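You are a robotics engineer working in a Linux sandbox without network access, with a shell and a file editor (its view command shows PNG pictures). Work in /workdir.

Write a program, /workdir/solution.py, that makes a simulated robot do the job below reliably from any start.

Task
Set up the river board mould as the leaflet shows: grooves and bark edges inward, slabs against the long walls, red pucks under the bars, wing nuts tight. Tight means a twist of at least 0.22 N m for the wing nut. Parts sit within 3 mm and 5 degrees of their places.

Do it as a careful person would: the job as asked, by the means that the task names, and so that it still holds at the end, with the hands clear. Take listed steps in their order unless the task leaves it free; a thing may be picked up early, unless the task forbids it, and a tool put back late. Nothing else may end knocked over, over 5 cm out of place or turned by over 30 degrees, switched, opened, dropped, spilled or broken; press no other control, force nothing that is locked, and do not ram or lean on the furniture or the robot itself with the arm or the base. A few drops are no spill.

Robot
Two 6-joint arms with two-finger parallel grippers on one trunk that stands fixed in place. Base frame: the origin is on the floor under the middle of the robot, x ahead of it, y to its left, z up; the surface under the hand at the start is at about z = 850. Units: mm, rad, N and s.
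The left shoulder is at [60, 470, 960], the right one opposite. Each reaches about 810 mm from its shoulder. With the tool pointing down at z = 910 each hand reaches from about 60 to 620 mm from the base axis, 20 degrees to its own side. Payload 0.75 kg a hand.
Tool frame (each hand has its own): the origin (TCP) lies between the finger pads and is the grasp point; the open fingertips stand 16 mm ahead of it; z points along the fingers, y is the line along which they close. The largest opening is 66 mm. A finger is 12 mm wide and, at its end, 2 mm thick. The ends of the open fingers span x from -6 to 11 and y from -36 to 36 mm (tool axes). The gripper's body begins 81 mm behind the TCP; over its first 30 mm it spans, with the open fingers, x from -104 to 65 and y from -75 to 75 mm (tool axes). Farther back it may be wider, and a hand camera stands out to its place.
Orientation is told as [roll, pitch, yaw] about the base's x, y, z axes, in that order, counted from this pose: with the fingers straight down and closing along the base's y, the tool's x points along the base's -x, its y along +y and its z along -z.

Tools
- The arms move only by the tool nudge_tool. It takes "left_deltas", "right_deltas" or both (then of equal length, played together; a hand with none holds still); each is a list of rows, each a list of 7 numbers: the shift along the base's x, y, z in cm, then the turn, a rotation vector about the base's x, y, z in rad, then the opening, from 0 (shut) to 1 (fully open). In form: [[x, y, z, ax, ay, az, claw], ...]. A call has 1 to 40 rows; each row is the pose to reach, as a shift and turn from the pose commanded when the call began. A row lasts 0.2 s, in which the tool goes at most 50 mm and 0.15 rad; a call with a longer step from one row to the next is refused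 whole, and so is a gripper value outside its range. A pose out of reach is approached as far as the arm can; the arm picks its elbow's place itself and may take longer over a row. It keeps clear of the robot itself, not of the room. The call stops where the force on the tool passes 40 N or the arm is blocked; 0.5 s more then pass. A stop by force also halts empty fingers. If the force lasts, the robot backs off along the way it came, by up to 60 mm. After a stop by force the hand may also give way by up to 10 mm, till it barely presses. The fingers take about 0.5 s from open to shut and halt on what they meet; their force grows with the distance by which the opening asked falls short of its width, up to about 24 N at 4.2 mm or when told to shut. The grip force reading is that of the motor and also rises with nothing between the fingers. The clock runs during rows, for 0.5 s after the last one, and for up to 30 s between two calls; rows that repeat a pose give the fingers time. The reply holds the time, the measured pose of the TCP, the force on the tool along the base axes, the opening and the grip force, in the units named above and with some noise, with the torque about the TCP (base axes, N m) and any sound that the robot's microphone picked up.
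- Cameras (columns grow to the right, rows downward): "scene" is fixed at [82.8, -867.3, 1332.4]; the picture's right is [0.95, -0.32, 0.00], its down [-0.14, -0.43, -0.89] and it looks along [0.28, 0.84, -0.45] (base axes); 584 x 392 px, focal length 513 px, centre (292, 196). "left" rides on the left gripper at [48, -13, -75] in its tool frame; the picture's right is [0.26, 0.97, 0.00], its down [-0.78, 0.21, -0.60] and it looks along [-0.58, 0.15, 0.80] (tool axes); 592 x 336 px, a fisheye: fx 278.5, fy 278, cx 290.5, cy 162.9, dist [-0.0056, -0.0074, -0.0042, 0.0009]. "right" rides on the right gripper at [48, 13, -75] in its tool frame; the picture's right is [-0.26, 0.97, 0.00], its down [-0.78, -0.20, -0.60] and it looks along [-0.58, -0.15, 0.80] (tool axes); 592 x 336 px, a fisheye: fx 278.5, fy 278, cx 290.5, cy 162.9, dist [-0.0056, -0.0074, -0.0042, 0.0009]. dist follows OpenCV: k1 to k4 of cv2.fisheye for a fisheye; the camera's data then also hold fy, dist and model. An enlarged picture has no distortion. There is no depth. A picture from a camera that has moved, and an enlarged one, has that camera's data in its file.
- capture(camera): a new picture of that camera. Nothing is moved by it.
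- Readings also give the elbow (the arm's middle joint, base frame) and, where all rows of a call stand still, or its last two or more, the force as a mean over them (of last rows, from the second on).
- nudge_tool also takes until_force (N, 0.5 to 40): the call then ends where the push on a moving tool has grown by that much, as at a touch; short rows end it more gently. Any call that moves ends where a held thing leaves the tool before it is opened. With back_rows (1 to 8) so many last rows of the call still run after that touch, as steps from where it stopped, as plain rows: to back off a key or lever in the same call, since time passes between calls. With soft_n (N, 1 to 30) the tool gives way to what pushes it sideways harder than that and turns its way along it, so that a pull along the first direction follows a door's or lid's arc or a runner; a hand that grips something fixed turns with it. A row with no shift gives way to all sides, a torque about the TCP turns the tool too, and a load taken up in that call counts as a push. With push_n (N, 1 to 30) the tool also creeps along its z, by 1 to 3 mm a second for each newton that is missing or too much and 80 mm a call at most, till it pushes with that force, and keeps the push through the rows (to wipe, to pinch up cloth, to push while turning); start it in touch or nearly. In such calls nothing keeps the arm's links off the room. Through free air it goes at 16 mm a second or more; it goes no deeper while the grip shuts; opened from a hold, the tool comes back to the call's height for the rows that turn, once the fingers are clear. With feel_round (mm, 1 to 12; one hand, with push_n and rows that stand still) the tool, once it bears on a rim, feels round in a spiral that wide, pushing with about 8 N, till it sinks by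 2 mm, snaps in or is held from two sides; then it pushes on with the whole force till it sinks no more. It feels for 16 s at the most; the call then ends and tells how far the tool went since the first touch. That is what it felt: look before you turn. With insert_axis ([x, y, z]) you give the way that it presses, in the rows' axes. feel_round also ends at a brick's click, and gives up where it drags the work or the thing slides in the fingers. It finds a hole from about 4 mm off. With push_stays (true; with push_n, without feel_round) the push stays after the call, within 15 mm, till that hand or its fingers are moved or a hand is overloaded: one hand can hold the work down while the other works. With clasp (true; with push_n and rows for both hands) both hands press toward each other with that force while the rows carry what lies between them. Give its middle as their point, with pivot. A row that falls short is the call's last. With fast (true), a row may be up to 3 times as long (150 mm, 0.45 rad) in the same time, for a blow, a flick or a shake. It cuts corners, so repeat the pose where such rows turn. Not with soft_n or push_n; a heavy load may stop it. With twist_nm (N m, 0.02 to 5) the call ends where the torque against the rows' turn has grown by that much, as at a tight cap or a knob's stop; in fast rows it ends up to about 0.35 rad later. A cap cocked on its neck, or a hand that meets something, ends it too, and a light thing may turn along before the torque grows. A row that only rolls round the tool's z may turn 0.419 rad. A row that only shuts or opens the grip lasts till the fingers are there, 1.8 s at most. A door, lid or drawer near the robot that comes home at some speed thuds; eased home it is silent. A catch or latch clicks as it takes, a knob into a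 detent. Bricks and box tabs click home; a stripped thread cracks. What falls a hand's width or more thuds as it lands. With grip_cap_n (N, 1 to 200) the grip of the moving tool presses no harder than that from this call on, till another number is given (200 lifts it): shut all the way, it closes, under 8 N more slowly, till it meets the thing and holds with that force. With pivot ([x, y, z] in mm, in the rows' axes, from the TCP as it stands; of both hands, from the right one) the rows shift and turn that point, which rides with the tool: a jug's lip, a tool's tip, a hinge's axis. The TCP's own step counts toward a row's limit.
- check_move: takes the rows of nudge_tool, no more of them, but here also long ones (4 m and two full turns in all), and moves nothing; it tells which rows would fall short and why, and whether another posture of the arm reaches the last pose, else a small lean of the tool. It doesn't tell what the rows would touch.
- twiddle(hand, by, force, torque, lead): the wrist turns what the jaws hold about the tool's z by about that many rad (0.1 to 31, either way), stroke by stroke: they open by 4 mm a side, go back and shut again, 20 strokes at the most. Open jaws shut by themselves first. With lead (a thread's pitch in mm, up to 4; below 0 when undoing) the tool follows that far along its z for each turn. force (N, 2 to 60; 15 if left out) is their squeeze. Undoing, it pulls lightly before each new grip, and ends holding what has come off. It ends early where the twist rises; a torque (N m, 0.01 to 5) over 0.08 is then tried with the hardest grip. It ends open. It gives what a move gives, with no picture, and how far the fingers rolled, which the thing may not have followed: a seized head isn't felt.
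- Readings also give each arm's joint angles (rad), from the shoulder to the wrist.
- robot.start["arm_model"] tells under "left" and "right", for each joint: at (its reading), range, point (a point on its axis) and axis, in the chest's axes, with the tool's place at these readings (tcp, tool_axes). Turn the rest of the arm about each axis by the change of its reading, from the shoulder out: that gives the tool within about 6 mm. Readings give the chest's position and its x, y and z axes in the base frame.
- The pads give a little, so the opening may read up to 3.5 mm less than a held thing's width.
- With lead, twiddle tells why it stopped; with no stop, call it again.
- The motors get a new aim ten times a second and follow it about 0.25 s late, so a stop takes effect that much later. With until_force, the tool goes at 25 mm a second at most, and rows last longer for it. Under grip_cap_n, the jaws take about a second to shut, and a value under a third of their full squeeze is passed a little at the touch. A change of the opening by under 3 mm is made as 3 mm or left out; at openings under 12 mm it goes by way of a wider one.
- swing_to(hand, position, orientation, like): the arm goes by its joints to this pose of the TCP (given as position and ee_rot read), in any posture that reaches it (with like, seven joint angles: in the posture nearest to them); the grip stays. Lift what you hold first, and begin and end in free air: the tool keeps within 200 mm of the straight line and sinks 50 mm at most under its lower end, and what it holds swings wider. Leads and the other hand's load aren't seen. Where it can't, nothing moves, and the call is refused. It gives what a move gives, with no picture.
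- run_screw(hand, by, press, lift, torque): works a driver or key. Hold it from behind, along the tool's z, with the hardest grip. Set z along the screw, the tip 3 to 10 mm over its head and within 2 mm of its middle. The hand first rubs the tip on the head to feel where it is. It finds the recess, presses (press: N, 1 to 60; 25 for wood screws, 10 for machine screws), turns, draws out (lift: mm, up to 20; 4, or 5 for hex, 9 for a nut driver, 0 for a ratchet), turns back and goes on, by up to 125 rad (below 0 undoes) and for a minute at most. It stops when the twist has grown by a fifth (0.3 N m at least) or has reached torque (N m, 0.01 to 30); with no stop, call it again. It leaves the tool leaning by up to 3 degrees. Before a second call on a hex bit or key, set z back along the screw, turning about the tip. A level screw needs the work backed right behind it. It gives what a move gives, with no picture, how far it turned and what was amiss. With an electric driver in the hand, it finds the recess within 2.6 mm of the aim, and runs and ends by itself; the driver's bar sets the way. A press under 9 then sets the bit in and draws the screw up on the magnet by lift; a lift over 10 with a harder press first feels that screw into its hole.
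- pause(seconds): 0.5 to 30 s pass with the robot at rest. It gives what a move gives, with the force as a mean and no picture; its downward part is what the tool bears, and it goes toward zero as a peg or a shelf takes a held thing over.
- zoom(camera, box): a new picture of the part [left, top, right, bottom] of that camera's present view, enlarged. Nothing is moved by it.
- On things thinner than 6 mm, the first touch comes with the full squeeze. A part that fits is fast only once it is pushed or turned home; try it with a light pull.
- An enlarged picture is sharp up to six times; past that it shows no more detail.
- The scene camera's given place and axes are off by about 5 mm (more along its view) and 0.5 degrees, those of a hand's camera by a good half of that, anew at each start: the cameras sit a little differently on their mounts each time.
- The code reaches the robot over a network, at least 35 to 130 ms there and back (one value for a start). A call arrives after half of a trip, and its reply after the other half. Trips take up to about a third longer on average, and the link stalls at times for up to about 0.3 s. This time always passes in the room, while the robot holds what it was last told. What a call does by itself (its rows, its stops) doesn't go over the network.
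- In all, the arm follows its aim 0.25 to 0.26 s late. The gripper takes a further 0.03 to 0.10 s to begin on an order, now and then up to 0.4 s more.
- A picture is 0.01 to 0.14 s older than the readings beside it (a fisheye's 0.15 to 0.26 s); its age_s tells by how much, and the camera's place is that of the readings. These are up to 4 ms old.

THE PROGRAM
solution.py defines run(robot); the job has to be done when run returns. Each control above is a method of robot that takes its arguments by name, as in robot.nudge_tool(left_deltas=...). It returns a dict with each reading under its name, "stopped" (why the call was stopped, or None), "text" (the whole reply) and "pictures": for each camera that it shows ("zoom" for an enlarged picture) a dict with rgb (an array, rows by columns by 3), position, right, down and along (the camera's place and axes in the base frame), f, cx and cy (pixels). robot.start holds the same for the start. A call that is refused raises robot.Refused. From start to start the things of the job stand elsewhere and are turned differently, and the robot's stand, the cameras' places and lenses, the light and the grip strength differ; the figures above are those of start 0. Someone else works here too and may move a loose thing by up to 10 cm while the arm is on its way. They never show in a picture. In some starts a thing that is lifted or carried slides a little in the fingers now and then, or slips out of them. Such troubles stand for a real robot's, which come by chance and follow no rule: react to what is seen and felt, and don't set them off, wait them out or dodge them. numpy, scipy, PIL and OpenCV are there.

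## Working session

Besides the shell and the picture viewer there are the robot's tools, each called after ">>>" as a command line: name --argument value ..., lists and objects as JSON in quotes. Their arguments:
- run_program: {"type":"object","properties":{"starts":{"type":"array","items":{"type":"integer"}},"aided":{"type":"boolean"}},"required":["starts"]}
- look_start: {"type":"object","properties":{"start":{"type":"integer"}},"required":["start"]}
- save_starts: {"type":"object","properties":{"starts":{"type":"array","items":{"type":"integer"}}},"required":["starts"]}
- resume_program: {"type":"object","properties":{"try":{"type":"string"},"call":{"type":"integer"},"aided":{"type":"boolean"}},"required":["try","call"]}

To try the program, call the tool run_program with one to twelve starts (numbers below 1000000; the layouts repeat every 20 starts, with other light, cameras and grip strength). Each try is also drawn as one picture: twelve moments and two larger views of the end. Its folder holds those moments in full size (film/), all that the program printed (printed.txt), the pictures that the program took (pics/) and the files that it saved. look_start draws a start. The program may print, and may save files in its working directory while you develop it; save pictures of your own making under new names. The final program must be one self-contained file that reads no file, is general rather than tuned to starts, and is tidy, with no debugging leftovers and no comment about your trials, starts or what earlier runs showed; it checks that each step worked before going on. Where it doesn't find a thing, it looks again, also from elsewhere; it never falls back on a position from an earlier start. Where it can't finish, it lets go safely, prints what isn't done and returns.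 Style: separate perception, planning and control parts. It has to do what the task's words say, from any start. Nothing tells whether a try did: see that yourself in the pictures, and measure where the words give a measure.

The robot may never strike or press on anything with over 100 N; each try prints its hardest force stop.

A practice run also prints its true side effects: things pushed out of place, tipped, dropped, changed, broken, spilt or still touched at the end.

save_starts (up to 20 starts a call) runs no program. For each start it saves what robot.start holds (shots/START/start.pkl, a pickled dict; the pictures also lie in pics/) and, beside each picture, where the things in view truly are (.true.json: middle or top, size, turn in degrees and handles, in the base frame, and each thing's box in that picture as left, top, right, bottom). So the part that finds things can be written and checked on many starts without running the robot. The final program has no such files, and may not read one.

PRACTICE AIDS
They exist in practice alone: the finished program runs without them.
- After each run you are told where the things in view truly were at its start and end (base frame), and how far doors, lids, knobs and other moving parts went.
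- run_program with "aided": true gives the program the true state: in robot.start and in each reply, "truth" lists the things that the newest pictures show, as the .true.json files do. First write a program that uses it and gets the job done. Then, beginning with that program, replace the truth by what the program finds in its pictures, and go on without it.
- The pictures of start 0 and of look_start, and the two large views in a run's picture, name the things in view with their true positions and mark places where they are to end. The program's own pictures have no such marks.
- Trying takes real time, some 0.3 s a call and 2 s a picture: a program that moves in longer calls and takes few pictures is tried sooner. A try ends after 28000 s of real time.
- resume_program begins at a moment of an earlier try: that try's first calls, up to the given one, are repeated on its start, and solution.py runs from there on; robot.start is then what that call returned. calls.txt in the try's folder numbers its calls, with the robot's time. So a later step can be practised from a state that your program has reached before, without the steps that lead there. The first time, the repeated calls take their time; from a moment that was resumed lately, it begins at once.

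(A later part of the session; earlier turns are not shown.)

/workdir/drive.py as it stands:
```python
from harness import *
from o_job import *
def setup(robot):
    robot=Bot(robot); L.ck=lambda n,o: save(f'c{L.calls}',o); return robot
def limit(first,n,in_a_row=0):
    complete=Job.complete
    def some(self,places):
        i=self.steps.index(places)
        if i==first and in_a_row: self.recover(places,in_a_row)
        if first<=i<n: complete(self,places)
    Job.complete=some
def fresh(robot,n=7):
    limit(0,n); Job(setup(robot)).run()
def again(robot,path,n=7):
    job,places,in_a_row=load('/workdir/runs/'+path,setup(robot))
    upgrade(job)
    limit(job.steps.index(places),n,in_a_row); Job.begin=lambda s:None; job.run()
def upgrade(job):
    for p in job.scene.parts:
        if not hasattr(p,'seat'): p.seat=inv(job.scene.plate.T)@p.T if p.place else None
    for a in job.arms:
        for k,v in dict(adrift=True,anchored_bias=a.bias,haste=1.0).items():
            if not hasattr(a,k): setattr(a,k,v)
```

```bash
cd /workdir && cat src/m_refind.py && cat src/l_work.py
```

```text
from l_work import *
# ======================================================================================
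# Control 4: looking for parts that have gone astray
# ======================================================================================


SURE_SUPPORT = 0.75


def best_of(results):
    """Of pairs of a support and a body, the one that is best borne out."""
    return max(results, key=lambda result: result[0], default=(0, None))


class Finder:
    def __init__(self, worker):
        self.worker, self.scene, self.plate = worker, worker.scene, worker.plate
        self.best_supports = {}

    def look(self, target, distance, yaw, arm=None):
        """A wide picture of a point, by the given arm or else by the nearer one."""
        arm = arm or min(self.worker.arms.values(), key=lambda arm: norm(arm.chain.shoulder - target) + 80 * arm.parked)
        goals = viewpoints(arm.hand, target, distance, yaw * DEG)
        if not goals:
            return []
        self.worker.travel(arm, goals[0], FULL_OPENING)
        shot = self.worker.glance(arm)
        for part, support in self.worker.supports.items():
            self.best_supports[part] = max(support, self.best_supports.get(part, 0))
        return [shot]

    def strays(self):
        """The loose parts that the looks since the last call should have shown, and didn't."""
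        supports, self.best_supports = self.best_supports, {}
        return self.worker.missed(supports)

    def relocate(self, shots):
        """Seek the mould anew: by a long wall that stands on it, or else by the bare plate."""
        walls = [part for part in self.scene.parts if part.kind is LONG and part.place]
        region = np.c_[circle(160, 16, self.plate.at[:2]), np.zeros(16)]
        poses = [body.T @ pose(R=rot_z(turn)) @ inv(wall.seat) for wall in walls[:1] for turn in (0, np.pi)
                 for body in seek(LONG, shots, region, [self.plate.at[2]], [], 2)] or [find_plate(shots, self.plate.at[2])[1]]
        poses = [T @ pose(R=rot_z(np.pi * (T[:3, 0] @ self.plate.T[:3, 0] < 0))) for T in poses]
        self.scene.move_plate(min(poses, key=lambda T: norm(T[:3, 3] - self.plate.at)))

    def check_mould(self):
        """Look the mould over, as it may have been pushed. Returns whether it was found."""
        shots = []
        for size, yaw, least in ((4, 0, 0.6), (8, 80, 0.6), (8, -50, 0.55), (12, 30, 0.5), (12, -80, 0.45), (8, 0, 0.45)):
            self.worker.jostled(size)
            shots += self.look(self.plate.at, 300, yaw)
            trace('   mould', round(self.worker.mould_support(), 2))
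            if self.worker.mould_support() > least:
                self.worker.mould_checked = True
                return True
            if len(shots) > 1 and self.worker.mould_support() < 0.4:
                self.relocate([shot.refresh() for shot in shots])
        return False

    def levels(self, kind, region):
        """The heights that a part may lie on within a region."""
        board = self.scene.board[2, 3] + BOARD_TOP
        low, high = region.min(0), region.max(0)
        heights = self.worker.relief().at(box_corners(np.linspace(low[0], high[0], 40), np.linspace(low[1], high[1], 40), (0,)))
        mould = [self.plate.at[2] + z for z in (0, SLAB_HEIGHT, LONG_WALL[2], BAR_TOP, TABLE_TOP)]
        return [board + h for h in kind.heights] + [z for z in mould if (np.abs(heights - z) < 1.5).mean() > 0.004]

    def take_in(self, body, lost, shots):
        """Put a body that was found in the place of a part that was lost."""
        part = add_found(self.scene, lost.kind, body.T, lost.T)
        part.setbacks = lost.setbacks
        trace('   found', part.name, part.at, heading(part.T[:3, 0]) / DEG, part.T[:3, 2])
        for shot in shots:
            fit = self.worker.fitted(shot, part)[0]
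            if fit.support()[0] > 0.45:
                self.scene.accept(fit)
        return part

    def where_it_fell(self, kind, T, shots):
        """The poses that a part may have come to after a fall from T, and how well the shots bear them out."""
        relief, random, results = self.worker.relief(), np.random.default_rng(0), []
        for scatter in np.linspace(0, 1, 24):
            step = random.normal(size=6) * scatter * [10, 10, 0, 0, 0, 8 / kind.shape.radius]
            rolled = turned(T, rot(T[:3, 0] * random.choice([0, 0, 0, 1, -1]) * np.pi / 2), apply(T, kind.shape.centre))
            results.append(tried(kind, fallen(kind, stepped(rolled, step), relief), shots, self.scene.parts, 3))
        return [(support, body) for support, body in results if apart(body, self.scene.parts)]

    def where_it_shows(self, kind, region, shots):
        """The poses within a region in which the shots may show a part, and how well they bear them out."""
        relief, others, results = self.worker.relief(), list(self.scene.parts), []

        def borne(T):
            points = apply(T, kind.shape.cloud)
            return relief.rise(points, 3) > -5 and relief.at(points).min() < points[:, 2].min() + 8

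        for upset in (False, True)[:1 + (kind in LONG_PARTS)]:
            if best_of(results)[0] < SURE_SUPPORT:
                bodies = seek(kind, shots, region, self.levels(kind, region), others, 2, 0.35, borne, upset)
                results += [(tried(kind, body.T, shots, others, 1)[0], body) for body in bodies]
                for body in bodies:
                    if upset:
                        poses = [turned(body.T, rot_z(yaw), apply(body.T, kind.shape.centre)) for yaw in (0, np.pi)]
                        results += [tried(kind, fallen(kind, T, relief), shots, others, 1) for T in poses]
                    elif best_of(results)[0] < SURE_SUPPORT:
                        results += self.where_it_fell(kind, body.T, shots)
        return [(support, body) for support, body in results if apart(body, others)]

    def where_it_belongs(self, kind, places, shots, poses=()):
        """The poses that a part may have in the places, and any others given, and how well the shots bear them out."""
        poses = [*poses, *(T for place in places for T in place.poses(self.plate.T)[:12 if kind is NUT else 1])]
        results = [tried(kind, T, shots, self.scene.parts, 0.5) for T in poses]
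        return [(support + 0.1, body) for support, body in results]

    def refind(self, lost, vacant, leniency=0.0):
        """Look for a part round where it was last known to be. Returns it, if it is found."""
        kind, centre = lost.kind, apply(lost.T, lost.shape.centre)
        self.scene.remove(lost)
        centre[2] = self.worker.relief().at(centre) + 10
        region = np.c_[circle(135, 16, centre[:2]), np.zeros(16)]
        near = [place for place in vacant if place.kind is kind and norm((self.plate.T @ place.T - lost.T)[:2, 3]) < 45]
        shots, distance, seats = [], 330 if kind.shape.big else 260, lost.T @ slips(lost) if lost.place else []
        for looks, least in (([(0, 0, 0), (0, 0, 80)], 0.7), ([(60, 70, 0), (-70, 60, -70), (-60, -70, 0), (70, -60, 70)], 0.55)):
            shots += [shot for x, y, yaw in looks for shot in self.look(centre + [x, y, 0], distance, yaw)]
            shots = [shot.refresh() for shot in shots]
            results = self.where_it_belongs(kind, near, shots, seats)
            if best_of(results)[0] < SURE_SUPPORT + 0.15:
                results += self.where_it_shows(kind, region, shots)
            if best_of(results)[0] < SURE_SUPPORT:
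                results += self.where_it_fell(kind, lost.T, shots)
            support, body = best_of(results)
            trace('   refind', sorted(round(r[0], 2) for r in results)[-6:])
            if support > least - leniency:
                return self.take_in(body, lost, shots)
        return None

    def sweep(self, vacant, attempt):
        """Look over the mould and the whole board for a part that the vacant places lack. Returns it,
        if it is found and a closer look bears it out."""
        kind, region = vacant[0].kind, apply(self.scene.board, box_corners((-720, 560), (-112, 260), (0,)))
        shots = [shot for yaw in (0, 80) for shot in self.look(self.plate.at, 280, yaw - 25 * attempt)]
        for arm, least in zip(reversed(self.worker.arms.values()), (0.7, 0.55 - 0.08 * attempt)):
            for x, y, distance, yaw in BOARD_LOOKS[arm.hand.name]:
                target = apply(self.scene.board, (x + 30 * attempt, y - 25 * attempt, 0))
                shots += self.look(target, distance - 40, yaw + 25 * attempt, arm)
            shots = [shot.refresh() for shot in shots]
            support, body = best_of(self.where_it_belongs(kind, vacant, shots) + self.where_it_shows(kind, region, shots))
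            trace('   sweep', round(support, 2))
            leniency = 0 if kind.shape.big else 0.08 * attempt
            found = support > least and self.refind(add_found(self.scene, kind, body.T), vacant, leniency)
            if found:
                return found
        return None
from k_survey import *
# ======================================================================================
# Control 3: looking, travelling, picking up and putting down
# ======================================================================================


class Lost(Setback):
    """A part isn't where it was thought to be."""

    def __init__(self, part):
        super().__init__(f'lost sight of the {part.name}')
        self.part = part

    def __reduce__(self):  # dev
        return Lost, (self.part,)  # dev


def squared_up(grip, point, closing, play):
    """A part's pose in the tool's frame once the pads have centred it and turned it square, but for
    some play about its length."""
    closing, point = grip[:3, :3] @ closing, apply(grip, point)
    turn = rotvec(rot_between(closing, EY * np.sign(closing[1])))
    turn -= grip[:3, 0] * np.clip(turn @ grip[:3, 0], -play, play)
    return shifted(turned(grip, rot(turn), point), -EY * point[1])


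def slack(part, size):
    """The covariance and pivot of a step that a part may have made, in the fingers or on what it stands on."""
    if part.hand:
        turns = [0.4 if part.kind is LONG else 0.1, 1.5 if part.shape.big else 3, 0.1]
        return spread(np.array([1.2, 0.03, 1.2]) * size, np.array(turns) * size), TIP
    return spread([size, size, 0], [0, 0, size * 50 / part.shape.radius]), apply(part.T, part.shape.centre)


def slips(part, far=False):
    """Larger steps that a part is apt to make, in its own frame: turns and slides in the fingers, or a nut's spin."""
    if not part.hand:
        return pose(R=axis_turns(2, np.arange(0, 180, 9 if part.kind is NUT and part.T[2, 2] > 0.9 and not far else 180) * DEG))
    if far:
        rolls, swings, shifts = (0,), np.array([-32, -20, -10, 10, 20, 32]), box_corners((0,), (0,), (-7, 0, 7))
    else:
        rolls = (0, 7, -7, 14, -14) if part.kind is LONG else (0,)
        swings, shifts = np.array([0, 6, -6, 12, -12, 20, -20]), np.zeros((1, 3))
    turns = [rot(np.array([roll, swing, 0]) * DEG) for swing in swings * (1 if part.shape.big else 2) for roll in rolls]
    grips = [shifted(turned(part.grip, R, TIP), step) for R in turns for step in shifts]
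    return inv(part.grip) @ np.array([*grips, *shifted(part.grip, box_corners((-5, 0, 5), (0,), (-6, 0, 5)) * (2 if far else 1))])


class Worker:
    def __init__(self, scene, arms):
        self.scene, self.arms, self.plate = scene, {arm.hand: arm for arm in arms}, scene.plate
        self.taken_at, self.taken_width, self.mould_checked, self.supports = None, 0, False, {}

    def relief(self):
        return Relief(self.scene.board, [part for part in self.scene.parts if not part.hand])

    def jostled(self, size):
        """Allow for the mould's having been pushed by about size mm."""
        self.scene.loosen(self.plate, *slack(self.plate, size))
        for part in self.scene.parts:
            if part.place and WAYS[part.kind].play > 1:
                self.scene.loosen(part, *slack(part, min(size / 4, 0.3)))
            elif part.place and part.shape.big:
                self.scene.fix(part, self.plate, part.place, self.plate.T @ part.seat, WAYS[part.kind].play)

    def unsettle(self, part, size):
        """Allow for a part's having moved by about size mm. What sits firmly in the mould takes that along."""
        covariance, pivot = slack(part, size)
        if part.place and WAYS[part.kind].play < 1:
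            self.scene.loosen(self.plate, *slack(self.plate, size))
            covariance = spread(0, [0, 0, 2.5 * size * (part.kind is NUT)])
        self.scene.loosen(part, covariance, pivot)

    def loaded_arm(self):
        return next((arm for arm in self.arms.values() if arm.hand.part), None)

    def fitted(self, shot, part):
        """A fit without the other parts that the shot doesn't bear out, and the support of the given part."""
        fit = self.scene.fit(shot, fingers=shot.opening > 5, wide=True)
        fit.supports = {p: evenly_supported(fit, twin) for p, twin in fit.twins.items() if fit.support(twin)[1] >= 12}
        astray = [fit.twins[p] for p, support in fit.supports.items() if support < 0.25 and p is not part]
        fit.supports = {p: support for p, support in fit.supports.items() if fit.support(fit.twins[p])[1] >= 40}
        if astray:
            fit.leave_out(astray)
        trace('   fit', shot.hand.name, np.round(fit.support(), 2), fit.strayed()[:6] * [1, 1, 1, 57, 57, 57], [f'{p.name} {s:.2f}' for p, s in fit.supports.items()])
        return fit, evenly_supported(fit, fit.twins[part]) if part in fit.twins else 0.0

    def glance(self, arm):
        """Learn from a wide picture, and return it."""
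        shot = arm.shoot_wide()
        fit = self.fitted(shot, arm.hand.part)[0]
        if fit.support()[0] > 0.45:
            self.supports = fit.supports
            self.scene.accept(fit)
        else:
            self.supports = {part: 0 for part in fit.supports if part.place or part is self.plate}
        snapshot(shot.refresh(), self.scene.parts + shot.screens, 'look')
        return shot

    def mould_support(self):
        """How well the last wide picture bore the mould out."""
        return np.mean([support for part, support in self.supports.items()
                        if part is self.plate or part.place and part.shape.big] or [1])

    def missed(self, supports):
        """The loose parts that pictures with these supports should have shown, and didn't."""
        return [part for part in self.scene.parts if supports.get(part, 1) < 0.25 and not part.place and part is not self.plate]

    def sight_mould(self, arm):
        """See that the mould is where it is thought to be, before the held part comes down on it."""
        checked, self.mould_checked = self.mould_checked, False
        for size, height in ((0, 0), (5, 0), (5, 70)):
            if size:
                self.jostled(size)
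            if height:
                arm.rise(height)
            self.glance(arm)
< truncated lines 271-297 >
...      if steps is not None and len(steps) == 1:
                continue
            step = np.eye(4) if steps is None else self.likeliest_slip(shot, part, best[0].twins.get(part, part).T, steps)
            self.scene.covariance, part.T, part.grip = before.copy(), was @ step, grip @ step if part.hand else None
            self.unsettle(part, size)
            if size > 3:
                self.scene.loosen_hand(arm.hand, spread(0.8, 0.2))
            if size > 3 and part.hand:
                self.scene.loosen(part, spread([0, 1, 0], [3, 0, 1]), TIP)
            fit, support = self.fitted(shot, part)
            if best is None or support > best[1] + (0.15 if part.hand and steps is not None else 0.1):
                best = fit, support, self.scene.covariance, part.T, part.grip
            if best[1] > enough:
                break
        fit, support, self.scene.covariance, part.T, part.grip = best
        if support > least:
            self.supports = fit.supports
            self.scene.accept(fit)
            trace('   saw', part.name, round(support, 2), step_between(was, part.T) * [1, 1, 1, 57, 57, 57])
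        snapshot(shot.refresh(), self.scene.parts + shot.screens, 'see')
        return support > least

    def travel(self, arm, goal, opening=None, gap=22):
        """Go over everything to the joint angles goal, once the other arm is out of the way."""
        relief = self.relief()
        for other in self.arms.values():
            if other is not arm and not other.parked:
                self.park(other)
        arm.anchor()
        arm.claw = arm.claw if opening is None else opening / FULL_OPENING
        arm.glide(route(arm.hand, relief, goal, tool_cloud(arm.hand, opening), gap), 0.55 if arm.hand.part else 0.75, hold=2)

    def park(self, arm):
        arm.park(route(arm.hand, self.relief(), arm.parking, tool_cloud(arm.hand))[:-1])

    def hover_height(self, arm, tool, opening, gap):
        return max(self.relief().rise(apply(tool, tool_cloud(arm.hand, opening)), 9), 0) + gap

    def hover(self, arm, tool, opening, gap):
        """The joint angles at which the tool is clear of everything, over the given pose."""
        return raised_angles(arm.hand, arm.hand.angles_for(tool), self.hover_height(arm, tool, opening, gap))

    def pick(self, move):
        arm, hand, part = self.arms[move.hand], move.hand, move.part
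        small = not part.shape.big
        self.travel(arm, self.hover(arm, part.T @ move.grasp, move.opening, 22), move.opening)
        expected = part.T
        if not self.observe(arm, part, 0.7, least=max(0.52 - 0.1 * part.setbacks, 0.28)):
            raise Lost(part)
        if norm(step_between(expected, part.T) * np.repeat([1, part.shape.radius * bool(part.kind.period)], 3)) > 6:
            raise Setback('the part lies otherwise than planned for')
        if part.setbacks < 2 and self.missed(self.supports):
            raise Lost(self.missed(self.supports)[0])
        tool = part.T @ turned(move.grasp, rot_z(0 if part.kind.period else -step_between(expected, part.T)[5]), np.zeros(3))
        fingers = apply(tool, gripper_clouds(round(move.opening))[0])
        grounded = part.kind is WASHER and fingers[:, 2].min() > part.at[2] - 1.2
        if grounded:
            tool = shifted(tool, (part.at - fingers[fingers[:, 2] < fingers[:, 2].min() + 0.9].mean(0)) * [1, 1, 0])
        height = self.hover_height(arm, tool, move.opening, 12)
        arm.home_in(hand.tool_at(self.hover(arm, tool, move.opening, 12)), 2.5, height=7, tries=4)
        arm.through([lifted(tool, 1)])
        if not arm.home_in(tool, 1.2 if small else 2.0, height=1.5 if small else 2.5, tries=5):
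            trace('   blocked')
            raise Lost(part)
        if grounded:
            arm.press(lambda: arm.misses(tool, TIP)[2] + 1, 2.5)
        skew = np.arcsin(min(norm(np.cross(part.T[:3, :3] @ move.closing, hand.tool[:3, 1])), 1)) / DEG
        arm.set_opening(0)
        trace('   shut', hand.opening, move.width, 'skew', round(skew, 1))
        if abs(hand.opening - move.width + 0.5) > 3.5:
            arm.set_opening(move.opening)
            raise Lost(part)
        play = (6 + 3 * max(hand.opening - move.width - 0.2, 0)) * DEG if skew > 5 else 0
        self.scene.attach(part, hand, squared_up(inv(hand.tool) @ part.T, move.point, move.closing, play))
        wobble = 1.5 if small else 0.4
        shifts, turns = [1 + skew / 15, 0.4, 1 + skew / 12], [wobble + skew / 7, 1 + skew / 10, wobble + skew / 20]
        self.scene.loosen(part, spread(shifts, turns), TIP)
        self.taken_at, self.taken_width = hand.tool, hand.opening
        slide = plan_slide(hand, self.relief(), SHOULDER_TORQUE - 0.15 * part.setbacks)
        if slide.any():
            trace('   slide in', slide)
            arm.relax()
            arm.through([shifted(hand.tool, slide)], 0.15, free=False)
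        arm.bearing, self.taken_at = True, hand.tool
        arm.rise(max(height + 10, self.hover_height(arm, hand.tool, None, 12) * slide.any()))
        self.check_load(arm, 1)

    def holds(self, arm):
        return abs(arm.hand.opening - self.taken_width) < 5

    def check_load(self, arm, slip, points=None):
        """See how the held part sits, as it may have slid in the fingers."""
        part = arm.hand.part
        if not self.holds(arm) or not self.observe(arm, part, slip, points):
            raise Lost(part)

    def put(self, place, stopovers=None):
        """Put the held part in its place, or else down in one of the given poses."""
        arm = self.loaded_arm()
        hand, part = arm.hand, arm.hand.part
        way, entry = WAYS[part.kind], place.entry if place else 10
        poses = place.poses(self.plate.T) if place else alike(part.kind, stopovers).reshape(-1, 4, 4)
        T, cost = best_release(hand, self.relief(), poses, entry + 5)
        trace('   release cost', cost)
        if not np.isfinite(cost):
            raise Setback('the grip does not suit the place')
        local = inv(self.plate.T) @ T
        targets = apply(lifted(T, entry), way.keys)
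        over = hand.tool_at(self.hover(arm, T @ inv(part.grip), None, 18))
        if place:
            over = lookout(hand, over, targets)
        self.travel(arm, self.hover(arm, over, None, max(0, 18 + self.relief().rise(apply(over, tool_cloud(hand)), 9))))
        self.check_load(arm, 1, targets)
        if place:
            self.sight_mould(arm)
        if place and part.kind is not PUCK:
            self.lead_in(arm, place, local)
        else:
            height = self.finger_room(hand, self.plate.T @ local) + 3
            tool = lifted(self.plate.T @ local, height + 1) @ inv(part.grip)
            arm.through([hand.tool_at(self.hover(arm, tool, None, 10)), lifted(tool, 3)])
            self.check_load(arm, 0.3)
            tool = lifted(self.plate.T @ local, height) @ inv(part.grip)
            arm.home_in(tool, way.tolerance if place else 2.5, apply(part.grip, way.keys), 1.7, 8)
        self.set_down(arm, local, way.fall if place else 6)
        self.let_go(arm, place, local)

    def finger_room(self, hand, T):
        """How far the held part has to stay over the pose T, for the fingers to have room to open."""
        fingers = apply(T @ inv(hand.part.grip), gripper_clouds(round(hand.opening + 7))[0])
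        return np.clip(self.relief().rise(fingers, 1.5) + 1, 0, 12)

    def sinking(self, arm, T):
        """How far both ends of the held part are below where they would be at the pose T."""
        part = arm.hand.part
        misses = arm.misses(T @ inv(part.grip), apply(part.grip, WAYS[part.kind].keys))
        trace('      misses', misses.ravel())
        return misses[:, 2].min()

    def lead_in(self, arm, place, local):
        """Start the held part into its place."""
        hand, part, way = arm.hand, arm.hand.part, WAYS[arm.hand.part.kind]

        def entry():
            return lifted(self.plate.T @ local, place.entry)

        def tool(row, signs):
            return way.pose(entry(), row, *signs) @ inv(part.grip)

        choices = sorted(itertools.product((1, -1), repeat=2),
                         key=lambda signs: strain(hand.chain, hand.angles_for(tool(way.start, signs))))
        for attempt in range(3 if len(way.steps) else 5):
            signs = choices[(attempt + 3 * part.setbacks) // 2 % 3]
            arm.through([hand.tool_at(self.hover(arm, tool(way.start, signs), None, 6)), lifted(tool(way.start, signs), 2)])
            self.check_load(arm, 0.3)
            arm.home_in(tool(way.start, signs), way.tolerance, apply(part.grip, way.keys), 3 if part.kind is WASHER else 1.5, 8)
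            if len(way.steps):
                self.wedge_in(arm, way, functools.partial(tool, signs=signs))
            else:
                self.peg_in(arm, entry(), attempt)
            self.jostled(0.7)
            self.check_load(arm, 1)
            if self.sinking(arm, entry()) > (8 if len(way.steps) else 3):
                return
            arm.relax()
            arm.rise(max(self.sinking(arm, entry()), 0) + 12)
            self.check_load(arm, 1)
        raise Setback('found no way in')

    def peg_in(self, arm, entry, attempt):
        """Press the held part lightly on the studs, and rub it round on them if it doesn't sink. A washer is
        easily dragged out of the fingers, so it is rubbed a turn at a time and no wider than need be."""
        sinking, thin = functools.partial(self.sinking, arm, entry), arm.hand.part.kind is WASHER
        step, rubs = (3, np.array_split(SPIRAL, 3)[:2 + attempt // 2]) if thin else (4.5, [SPIRAL])
        if arm.press(sinking, step, 4.5):
            return
        for rub in rubs:
            pressed = arm.hand.tool_at(arm.aim)
            arm.through([*shifted(pressed, rub), lifted(pressed, -1)], 0.06, free=False, hold=2)
            if sinking() > 2:
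                arm.press(sinking, step, 4.5)
            if sinking() > 3:
                return

    def wedge_in(self, arm, way, tool):
        """Dip one corner of the held part into the gap, slide it up to the sides, and level it."""
        row = way.start
        for step in way.steps:
            if step[2:].any():
                row = row + step
                arm.through([tool(row)], 0.08, free=False)
            else:
                row = row + unit(step) * arm.slide(unit((tool(row + step) - tool(row))[:3, 3]), norm(step))

    def set_down(self, arm, local, early):
        """Lower the held part straight down to the height of the pose local in the mould's frame, or as
        far as the fingers can go with it. It may come to rest so many mm early."""
        hand, part, T = arm.hand, arm.hand.part, self.plate.T @ local
        tilted = part.kind in (WASHER, NUT)
        T = stepped(T, step_between(T, part.T) * [1, 1, 0, tilted, tilted, 1])
        T, last = lifted(T, self.finger_room(hand, T)), -np.inf
        if part.kind is not PUCK:
            arm.through([T @ inv(part.grip)], 0.15, free=False)
        arm.bearing = False
        for depth in (1, 4, 7, 10):
            if part.kind is PUCK:
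                arm.dip(-self.sinking(arm, T))
            else:
                arm.through([lifted(T, -depth) @ inv(part.grip)], 0.1, free=False)
            if self.sinking(arm, T) <= -early:
                self.check_load(arm, 1)
            sunk = self.sinking(arm, T)
            if sunk > -1.5 or -early < sunk < last + 0.7:
                return
            last = sunk
        raise Setback('the part does not go down')

    def let_go(self, arm, place, local):
        """Open the fingers and see how the part stands. One that is left to tip over has to be found anew."""
        hand, part = arm.hand, arm.hand.part
        arm.relax()
        self.scene.detach(part)
        self.scene.set_level(part, self.plate.T @ local)
        self.jostled(0.4)
        if place:
            play, T = WAYS[part.kind].play, self.plate.T @ local
            T = T if part.shape.big else pose(T[:3, 3], part.T[:3, :3])
            self.scene.fix(part, self.plate, place, part.T if play > 1 else T, play)
        arm.set_opening(hand.opening + 7)
        if np.abs(local[2, :3]).max() < 0.99:
            arm.through([hand.tool @ pose((0, 0, -30))])
            raise Lost(part)
        arm.rise(self.hover_height(arm, hand.tool, None, 25))
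        if not self.observe(arm, part, 0 if place else 1.5):
            raise Lost(part)
        trace('   placed', step_between(local, inv(self.plate.T) @ part.T) * [1, 1, 1, 57, 57, 57])

    def on_stud(self, part):
        local = apply(inv(self.plate.T), part.at)
        return part.kind in (WASHER, NUT) and norm(np.abs(local[:2]) - [STUD_X, STUD_Y]) < 3 and local[2] < STUD_TOP - 4

    def put_back(self, arm):
        """Let go of a part whose pose in the fingers isn't known, low over the spot that it was taken from.
        A washer's peg is no place for that."""
        hand, part = arm.hand, arm.hand.part
        tool = lifted(self.taken_at, 3 if part.shape.big else 9)
        if part.kind is WASHER:
            tool = plan_spill(hand, self.relief(), self.scene.board)
        self.travel(arm, self.hover(arm, tool, None, 30), gap=22 + part.shape.radius / 4)
        arm.home_in(hand.tool_at(self.hover(arm, tool, None, 30)), 4, height=10, tries=2)
        arm.through([tool], 0.1)
        self.drop(arm)

    def drop(self, arm):
        """Open the fingers and take it that the hand is empty."""
        self.scene.detach(arm.hand.part)
        arm.bearing = False
        arm.set_opening(max(arm.hand.opening + 8, 14))
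        arm.rise(50)

    def push(self, slab):
        """Push a slab towards its long wall, with shut fingers at its bark."""
        plan = plan_push(self.scene.hands, self.relief(), self.plate.T, slab)
        if plan is None:
            raise Setback('no hand reaches the bark')
        hand, tool, direction, gap, away = plan
        arm, grip = self.arms[hand], inv(slab.T) @ tool
        self.travel(arm, self.hover(arm, tool, 50, 18), 50)
        if not self.observe(arm, slab, 0.3):
            raise Lost(slab)
        tool = slab.T @ grip
        arm.set_opening(0)
        arm.home_in(hand.tool_at(self.hover(arm, tool, 0, 10)), 2.5, height=7, tries=4)
        arm.through([tool])
        arm.home_in(tool, 2.5, height=2.5, tries=3)
        origin = hand.tool[:3, 3]
        arm.slide(direction, gap + away + 4, lag=5.5, first=gap + away - 6)
        pushed = (hand.tool[:3, 3] - origin) @ direction
        arm.through([shifted(hand.tool, -4 * direction)])
        arm.rise(self.hover_height(arm, hand.tool, 50, 25))
        arm.set_opening(50)
        left = np.clip(gap + away - 6 - pushed, 0.3, gap)
        self.scene.fix(slab, self.plate, slab.place, self.plate.T @ shifted(slab.place.T, unit(slab.place.offset) * left), 1.5)
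        self.jostled(1.2)
        if not self.observe(arm, slab, 1):
            raise Lost(slab)
        trace('   pushed', pushed, slab_gaps(self.plate.T, slab))
```

```bash
cd /workdir && cat lg; cat replay.py | head -60; cat tmp/calls.py; ls runs/063_start149 runs/063_start149/pics | head -30; tail -120 runs/063_start149/calls.txt | cut -c1-150
```

```text
#!/bin/bash
# show the log of the newest (or given) run, compactly
d=${1:-$(ls -d /workdir/runs/*|tail -1)}; echo $d
grep -v "${2:-NOPE}" $d/log.txt | sed 's/  */ /g; s/\[ /[/g; s/ \]/]/g; s/ [0-9]*r\]/]/; s/long wall/LW/g; s/end wall/EW/g; s/wing nut/nut/g; s/ slab//g' | tr -d "'" | cut -c1-200
"""replay(run, ck, last) re-runs the job offline from a checkpoint with the recorded replies."""
import sys; sys.path.insert(0,'/workdir')
from drive import *
def replay(run,ck,last,log=False,snaps=False):
    bot=Replay(run,last); job,places,in_a_row=load(f'/workdir/runs/{run}/c{ck}.ck',bot); upgrade(job)
    os.makedirs('/workdir/tmp/w/snap',exist_ok=True); os.chdir('/workdir/tmp/w')
    L.out=sys.stdout if log else open(os.devnull,'w'); L.ck=lambda *a:None; L.rec=lambda a:None; L.snap=snap if snaps else (lambda *a,**k:None); L.t0=time.time()
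    try:
        if in_a_row: job.recover(places,in_a_row)
        for p in job.steps[job.steps.index(places):]: job.complete(p)
    except Replay.End as e: print('END',e)
    return job
def harvest(run,ck,last,first=0):
    """Save the state before each observe call, to /workdir/tmp/obs/RUN_CALL.ck"""
    os.makedirs('/workdir/tmp/obs',exist_ok=True); old=Worker.observe
    def observe(self,*a,**k):
        if L.calls+1>=first: save(f'/workdir/tmp/obs/{run}_{L.calls+1}',(self,a,k))
        return old(self,*a,**k)
    Worker.observe=observe
    try: return replay(run,ck,last)
    finally: Worker.observe=old
def reobserve(run,call,bot=None,log=True):
    os.makedirs('/workdir/tmp/w/snap',exist_ok=True); os.chdir('/workdir/tmp/w')
    L.out=sys.stdout if log else open(os.devnull,'w'); L.snap=snap; L.t0=time.time()
    w,a,k=load(f'/workdir/tmp/obs/{run}_{call}.ck',bot or Replay(run))
    return w,a,w.observe(*a,**k)
import glob,os,json,sys,numpy as np
run,a,b=sys.argv[1],float(sys.argv[2]),float(sys.argv[3])
calls=[l.split() for l in open(f'runs/{run}/calls.txt')]
p=iter(sorted(glob.glob(f'runs/{run}/pics/*zoom.json'),key=lambda f:int(os.path.basename(f).split('_')[0])))
k=0;out=[]
for c in calls:
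    if c[3]=='zoom':
        f=next(p); d=json.load(open(f)); P=np.array(d['position']).round().astype(int)
        if a<float(c[1])<b: out.append(f"{k}n {float(c[1]):.0f}s #{os.path.basename(f)[:-10]}{'W' if d['f']<300 else ''}({P[0]},{P[1]},{P[2]})")
        k=0
    else: k+=1
print(' '.join(out))
runs/063_start149:
calls.txt
film
film.png
pics
printed.txt
solution.py

runs/063_start149/pics:
000_left.json
000_left.png
000_right.json
000_right.png
000_scene.json
000_scene.png
006_zoom.json
006_zoom.png
009_zoom.json
009_zoom.png
012_zoom.json
012_zoom.png
014_zoom.json
014_zoom.png
017_zoom.json
017_zoom.png
019_zoom.json
019_zoom.png
022_zoom.json
022_zoom.png
024_zoom.json
151 317.5 s nudge_tool
152 318.5 s nudge_tool
153 319.4 s nudge_tool
154 320.4 s nudge_tool
155 321.4 s nudge_tool
156 324.8 s nudge_tool
157 327.6 s nudge_tool
158 327.7 s zoom
159 329.3 s nudge_tool
160 331.1 s nudge_tool
161 331.1 s zoom
162 335.7 s nudge_tool
163 335.8 s zoom
164 337.2 s nudge_tool
165 338.4 s nudge_tool
166 339.9 s nudge_tool
167 341.0 s nudge_tool
168 342.0 s nudge_tool
169 343.0 s nudge_tool
170 344.1 s nudge_tool
171 345.6 s nudge_tool
172 346.6 s nudge_tool
173 347.6 s nudge_tool
174 348.6 s nudge_tool
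175 349.6 s nudge_tool
176 352.9 s nudge_tool
177 355.7 s nudge_tool
178 355.8 s zoom
179 357.9 s nudge_tool
180 358.9 s nudge_tool
181 359.9 s nudge_tool
182 361.1 s nudge_tool
183 363.9 s nudge_tool
184 363.9 s zoom
185 366.2 s nudge_tool
186 368.0 s nudge_tool
187 376.7 s nudge_tool
188 379.0 s nudge_tool
189 379.1 s zoom
190 384.3 s nudge_tool
191 384.3 s zoom
192 387.8 s nudge_tool
193 389.6 s nudge_tool
194 394.7 s nudge_tool
195 394.8 s zoom
196 400.1 s nudge_tool
197 400.2 s zoom
198 404.3 s nudge_tool
199 406.1 s nudge_tool
200 411.2 s nudge_tool
201 411.2 s zoom
202 416.7 s nudge_tool
203 416.7 s zoom
204 420.6 s nudge_tool
205 422.4 s nudge_tool
206 427.4 s nudge_tool
207 427.5 s zoom
208 432.9 s nudge_tool
209 433.0 s zoom
210 436.9 s nudge_tool
211 438.7 s nudge_tool
212 443.8 s nudge_tool
213 443.9 s zoom
214 449.2 s nudge_tool
215 449.4 s zoom
216 452.8 s nudge_tool
217 454.6 s nudge_tool
218 459.7 s nudge_tool
219 459.7 s zoom
220 465.0 s nudge_tool
221 465.1 s zoom
222 469.1 s nudge_tool
223 471.0 s nudge_tool
224 476.1 s nudge_tool
225 476.1 s zoom
226 481.6 s nudge_tool
227 481.6 s zoom
228 485.7 s nudge_tool
229 487.5 s nudge_tool
230 492.5 s nudge_tool
231 492.6 s zoom
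232 498.0 s nudge_tool
233 498.1 s zoom
234 501.6 s nudge_tool
235 503.4 s nudge_tool
236 508.4 s nudge_tool
237 508.5 s zoom
238 513.8 s nudge_tool
239 513.9 s zoom
240 517.3 s nudge_tool
241 519.1 s nudge_tool
242 524.1 s nudge_tool
243 524.2 s zoom
244 529.4 s nudge_tool
245 529.5 s zoom
246 532.6 s nudge_tool
247 534.4 s nudge_tool
248 539.5 s nudge_tool
249 539.5 s zoom
250 544.8 s nudge_tool
251 544.8 s zoom
252 548.2 s nudge_tool
253 550.0 s nudge_tool
254 555.0 s nudge_tool
255 555.1 s zoom
256 560.5 s nudge_tool
257 560.6 s zoom
258 563.9 s nudge_tool
259 565.7 s nudge_tool
260 570.8 s nudge_tool
261 570.8 s zoom
262 576.1 s nudge_tool
263 576.2 s zoom
264 580.1 s nudge_tool
265 581.9 s nudge_tool
266 587.0 s nudge_tool
267 587.0 s zoom
268 592.4 s nudge_tool
269 592.5 s zoom
270 598.8 s nudge_tool
```

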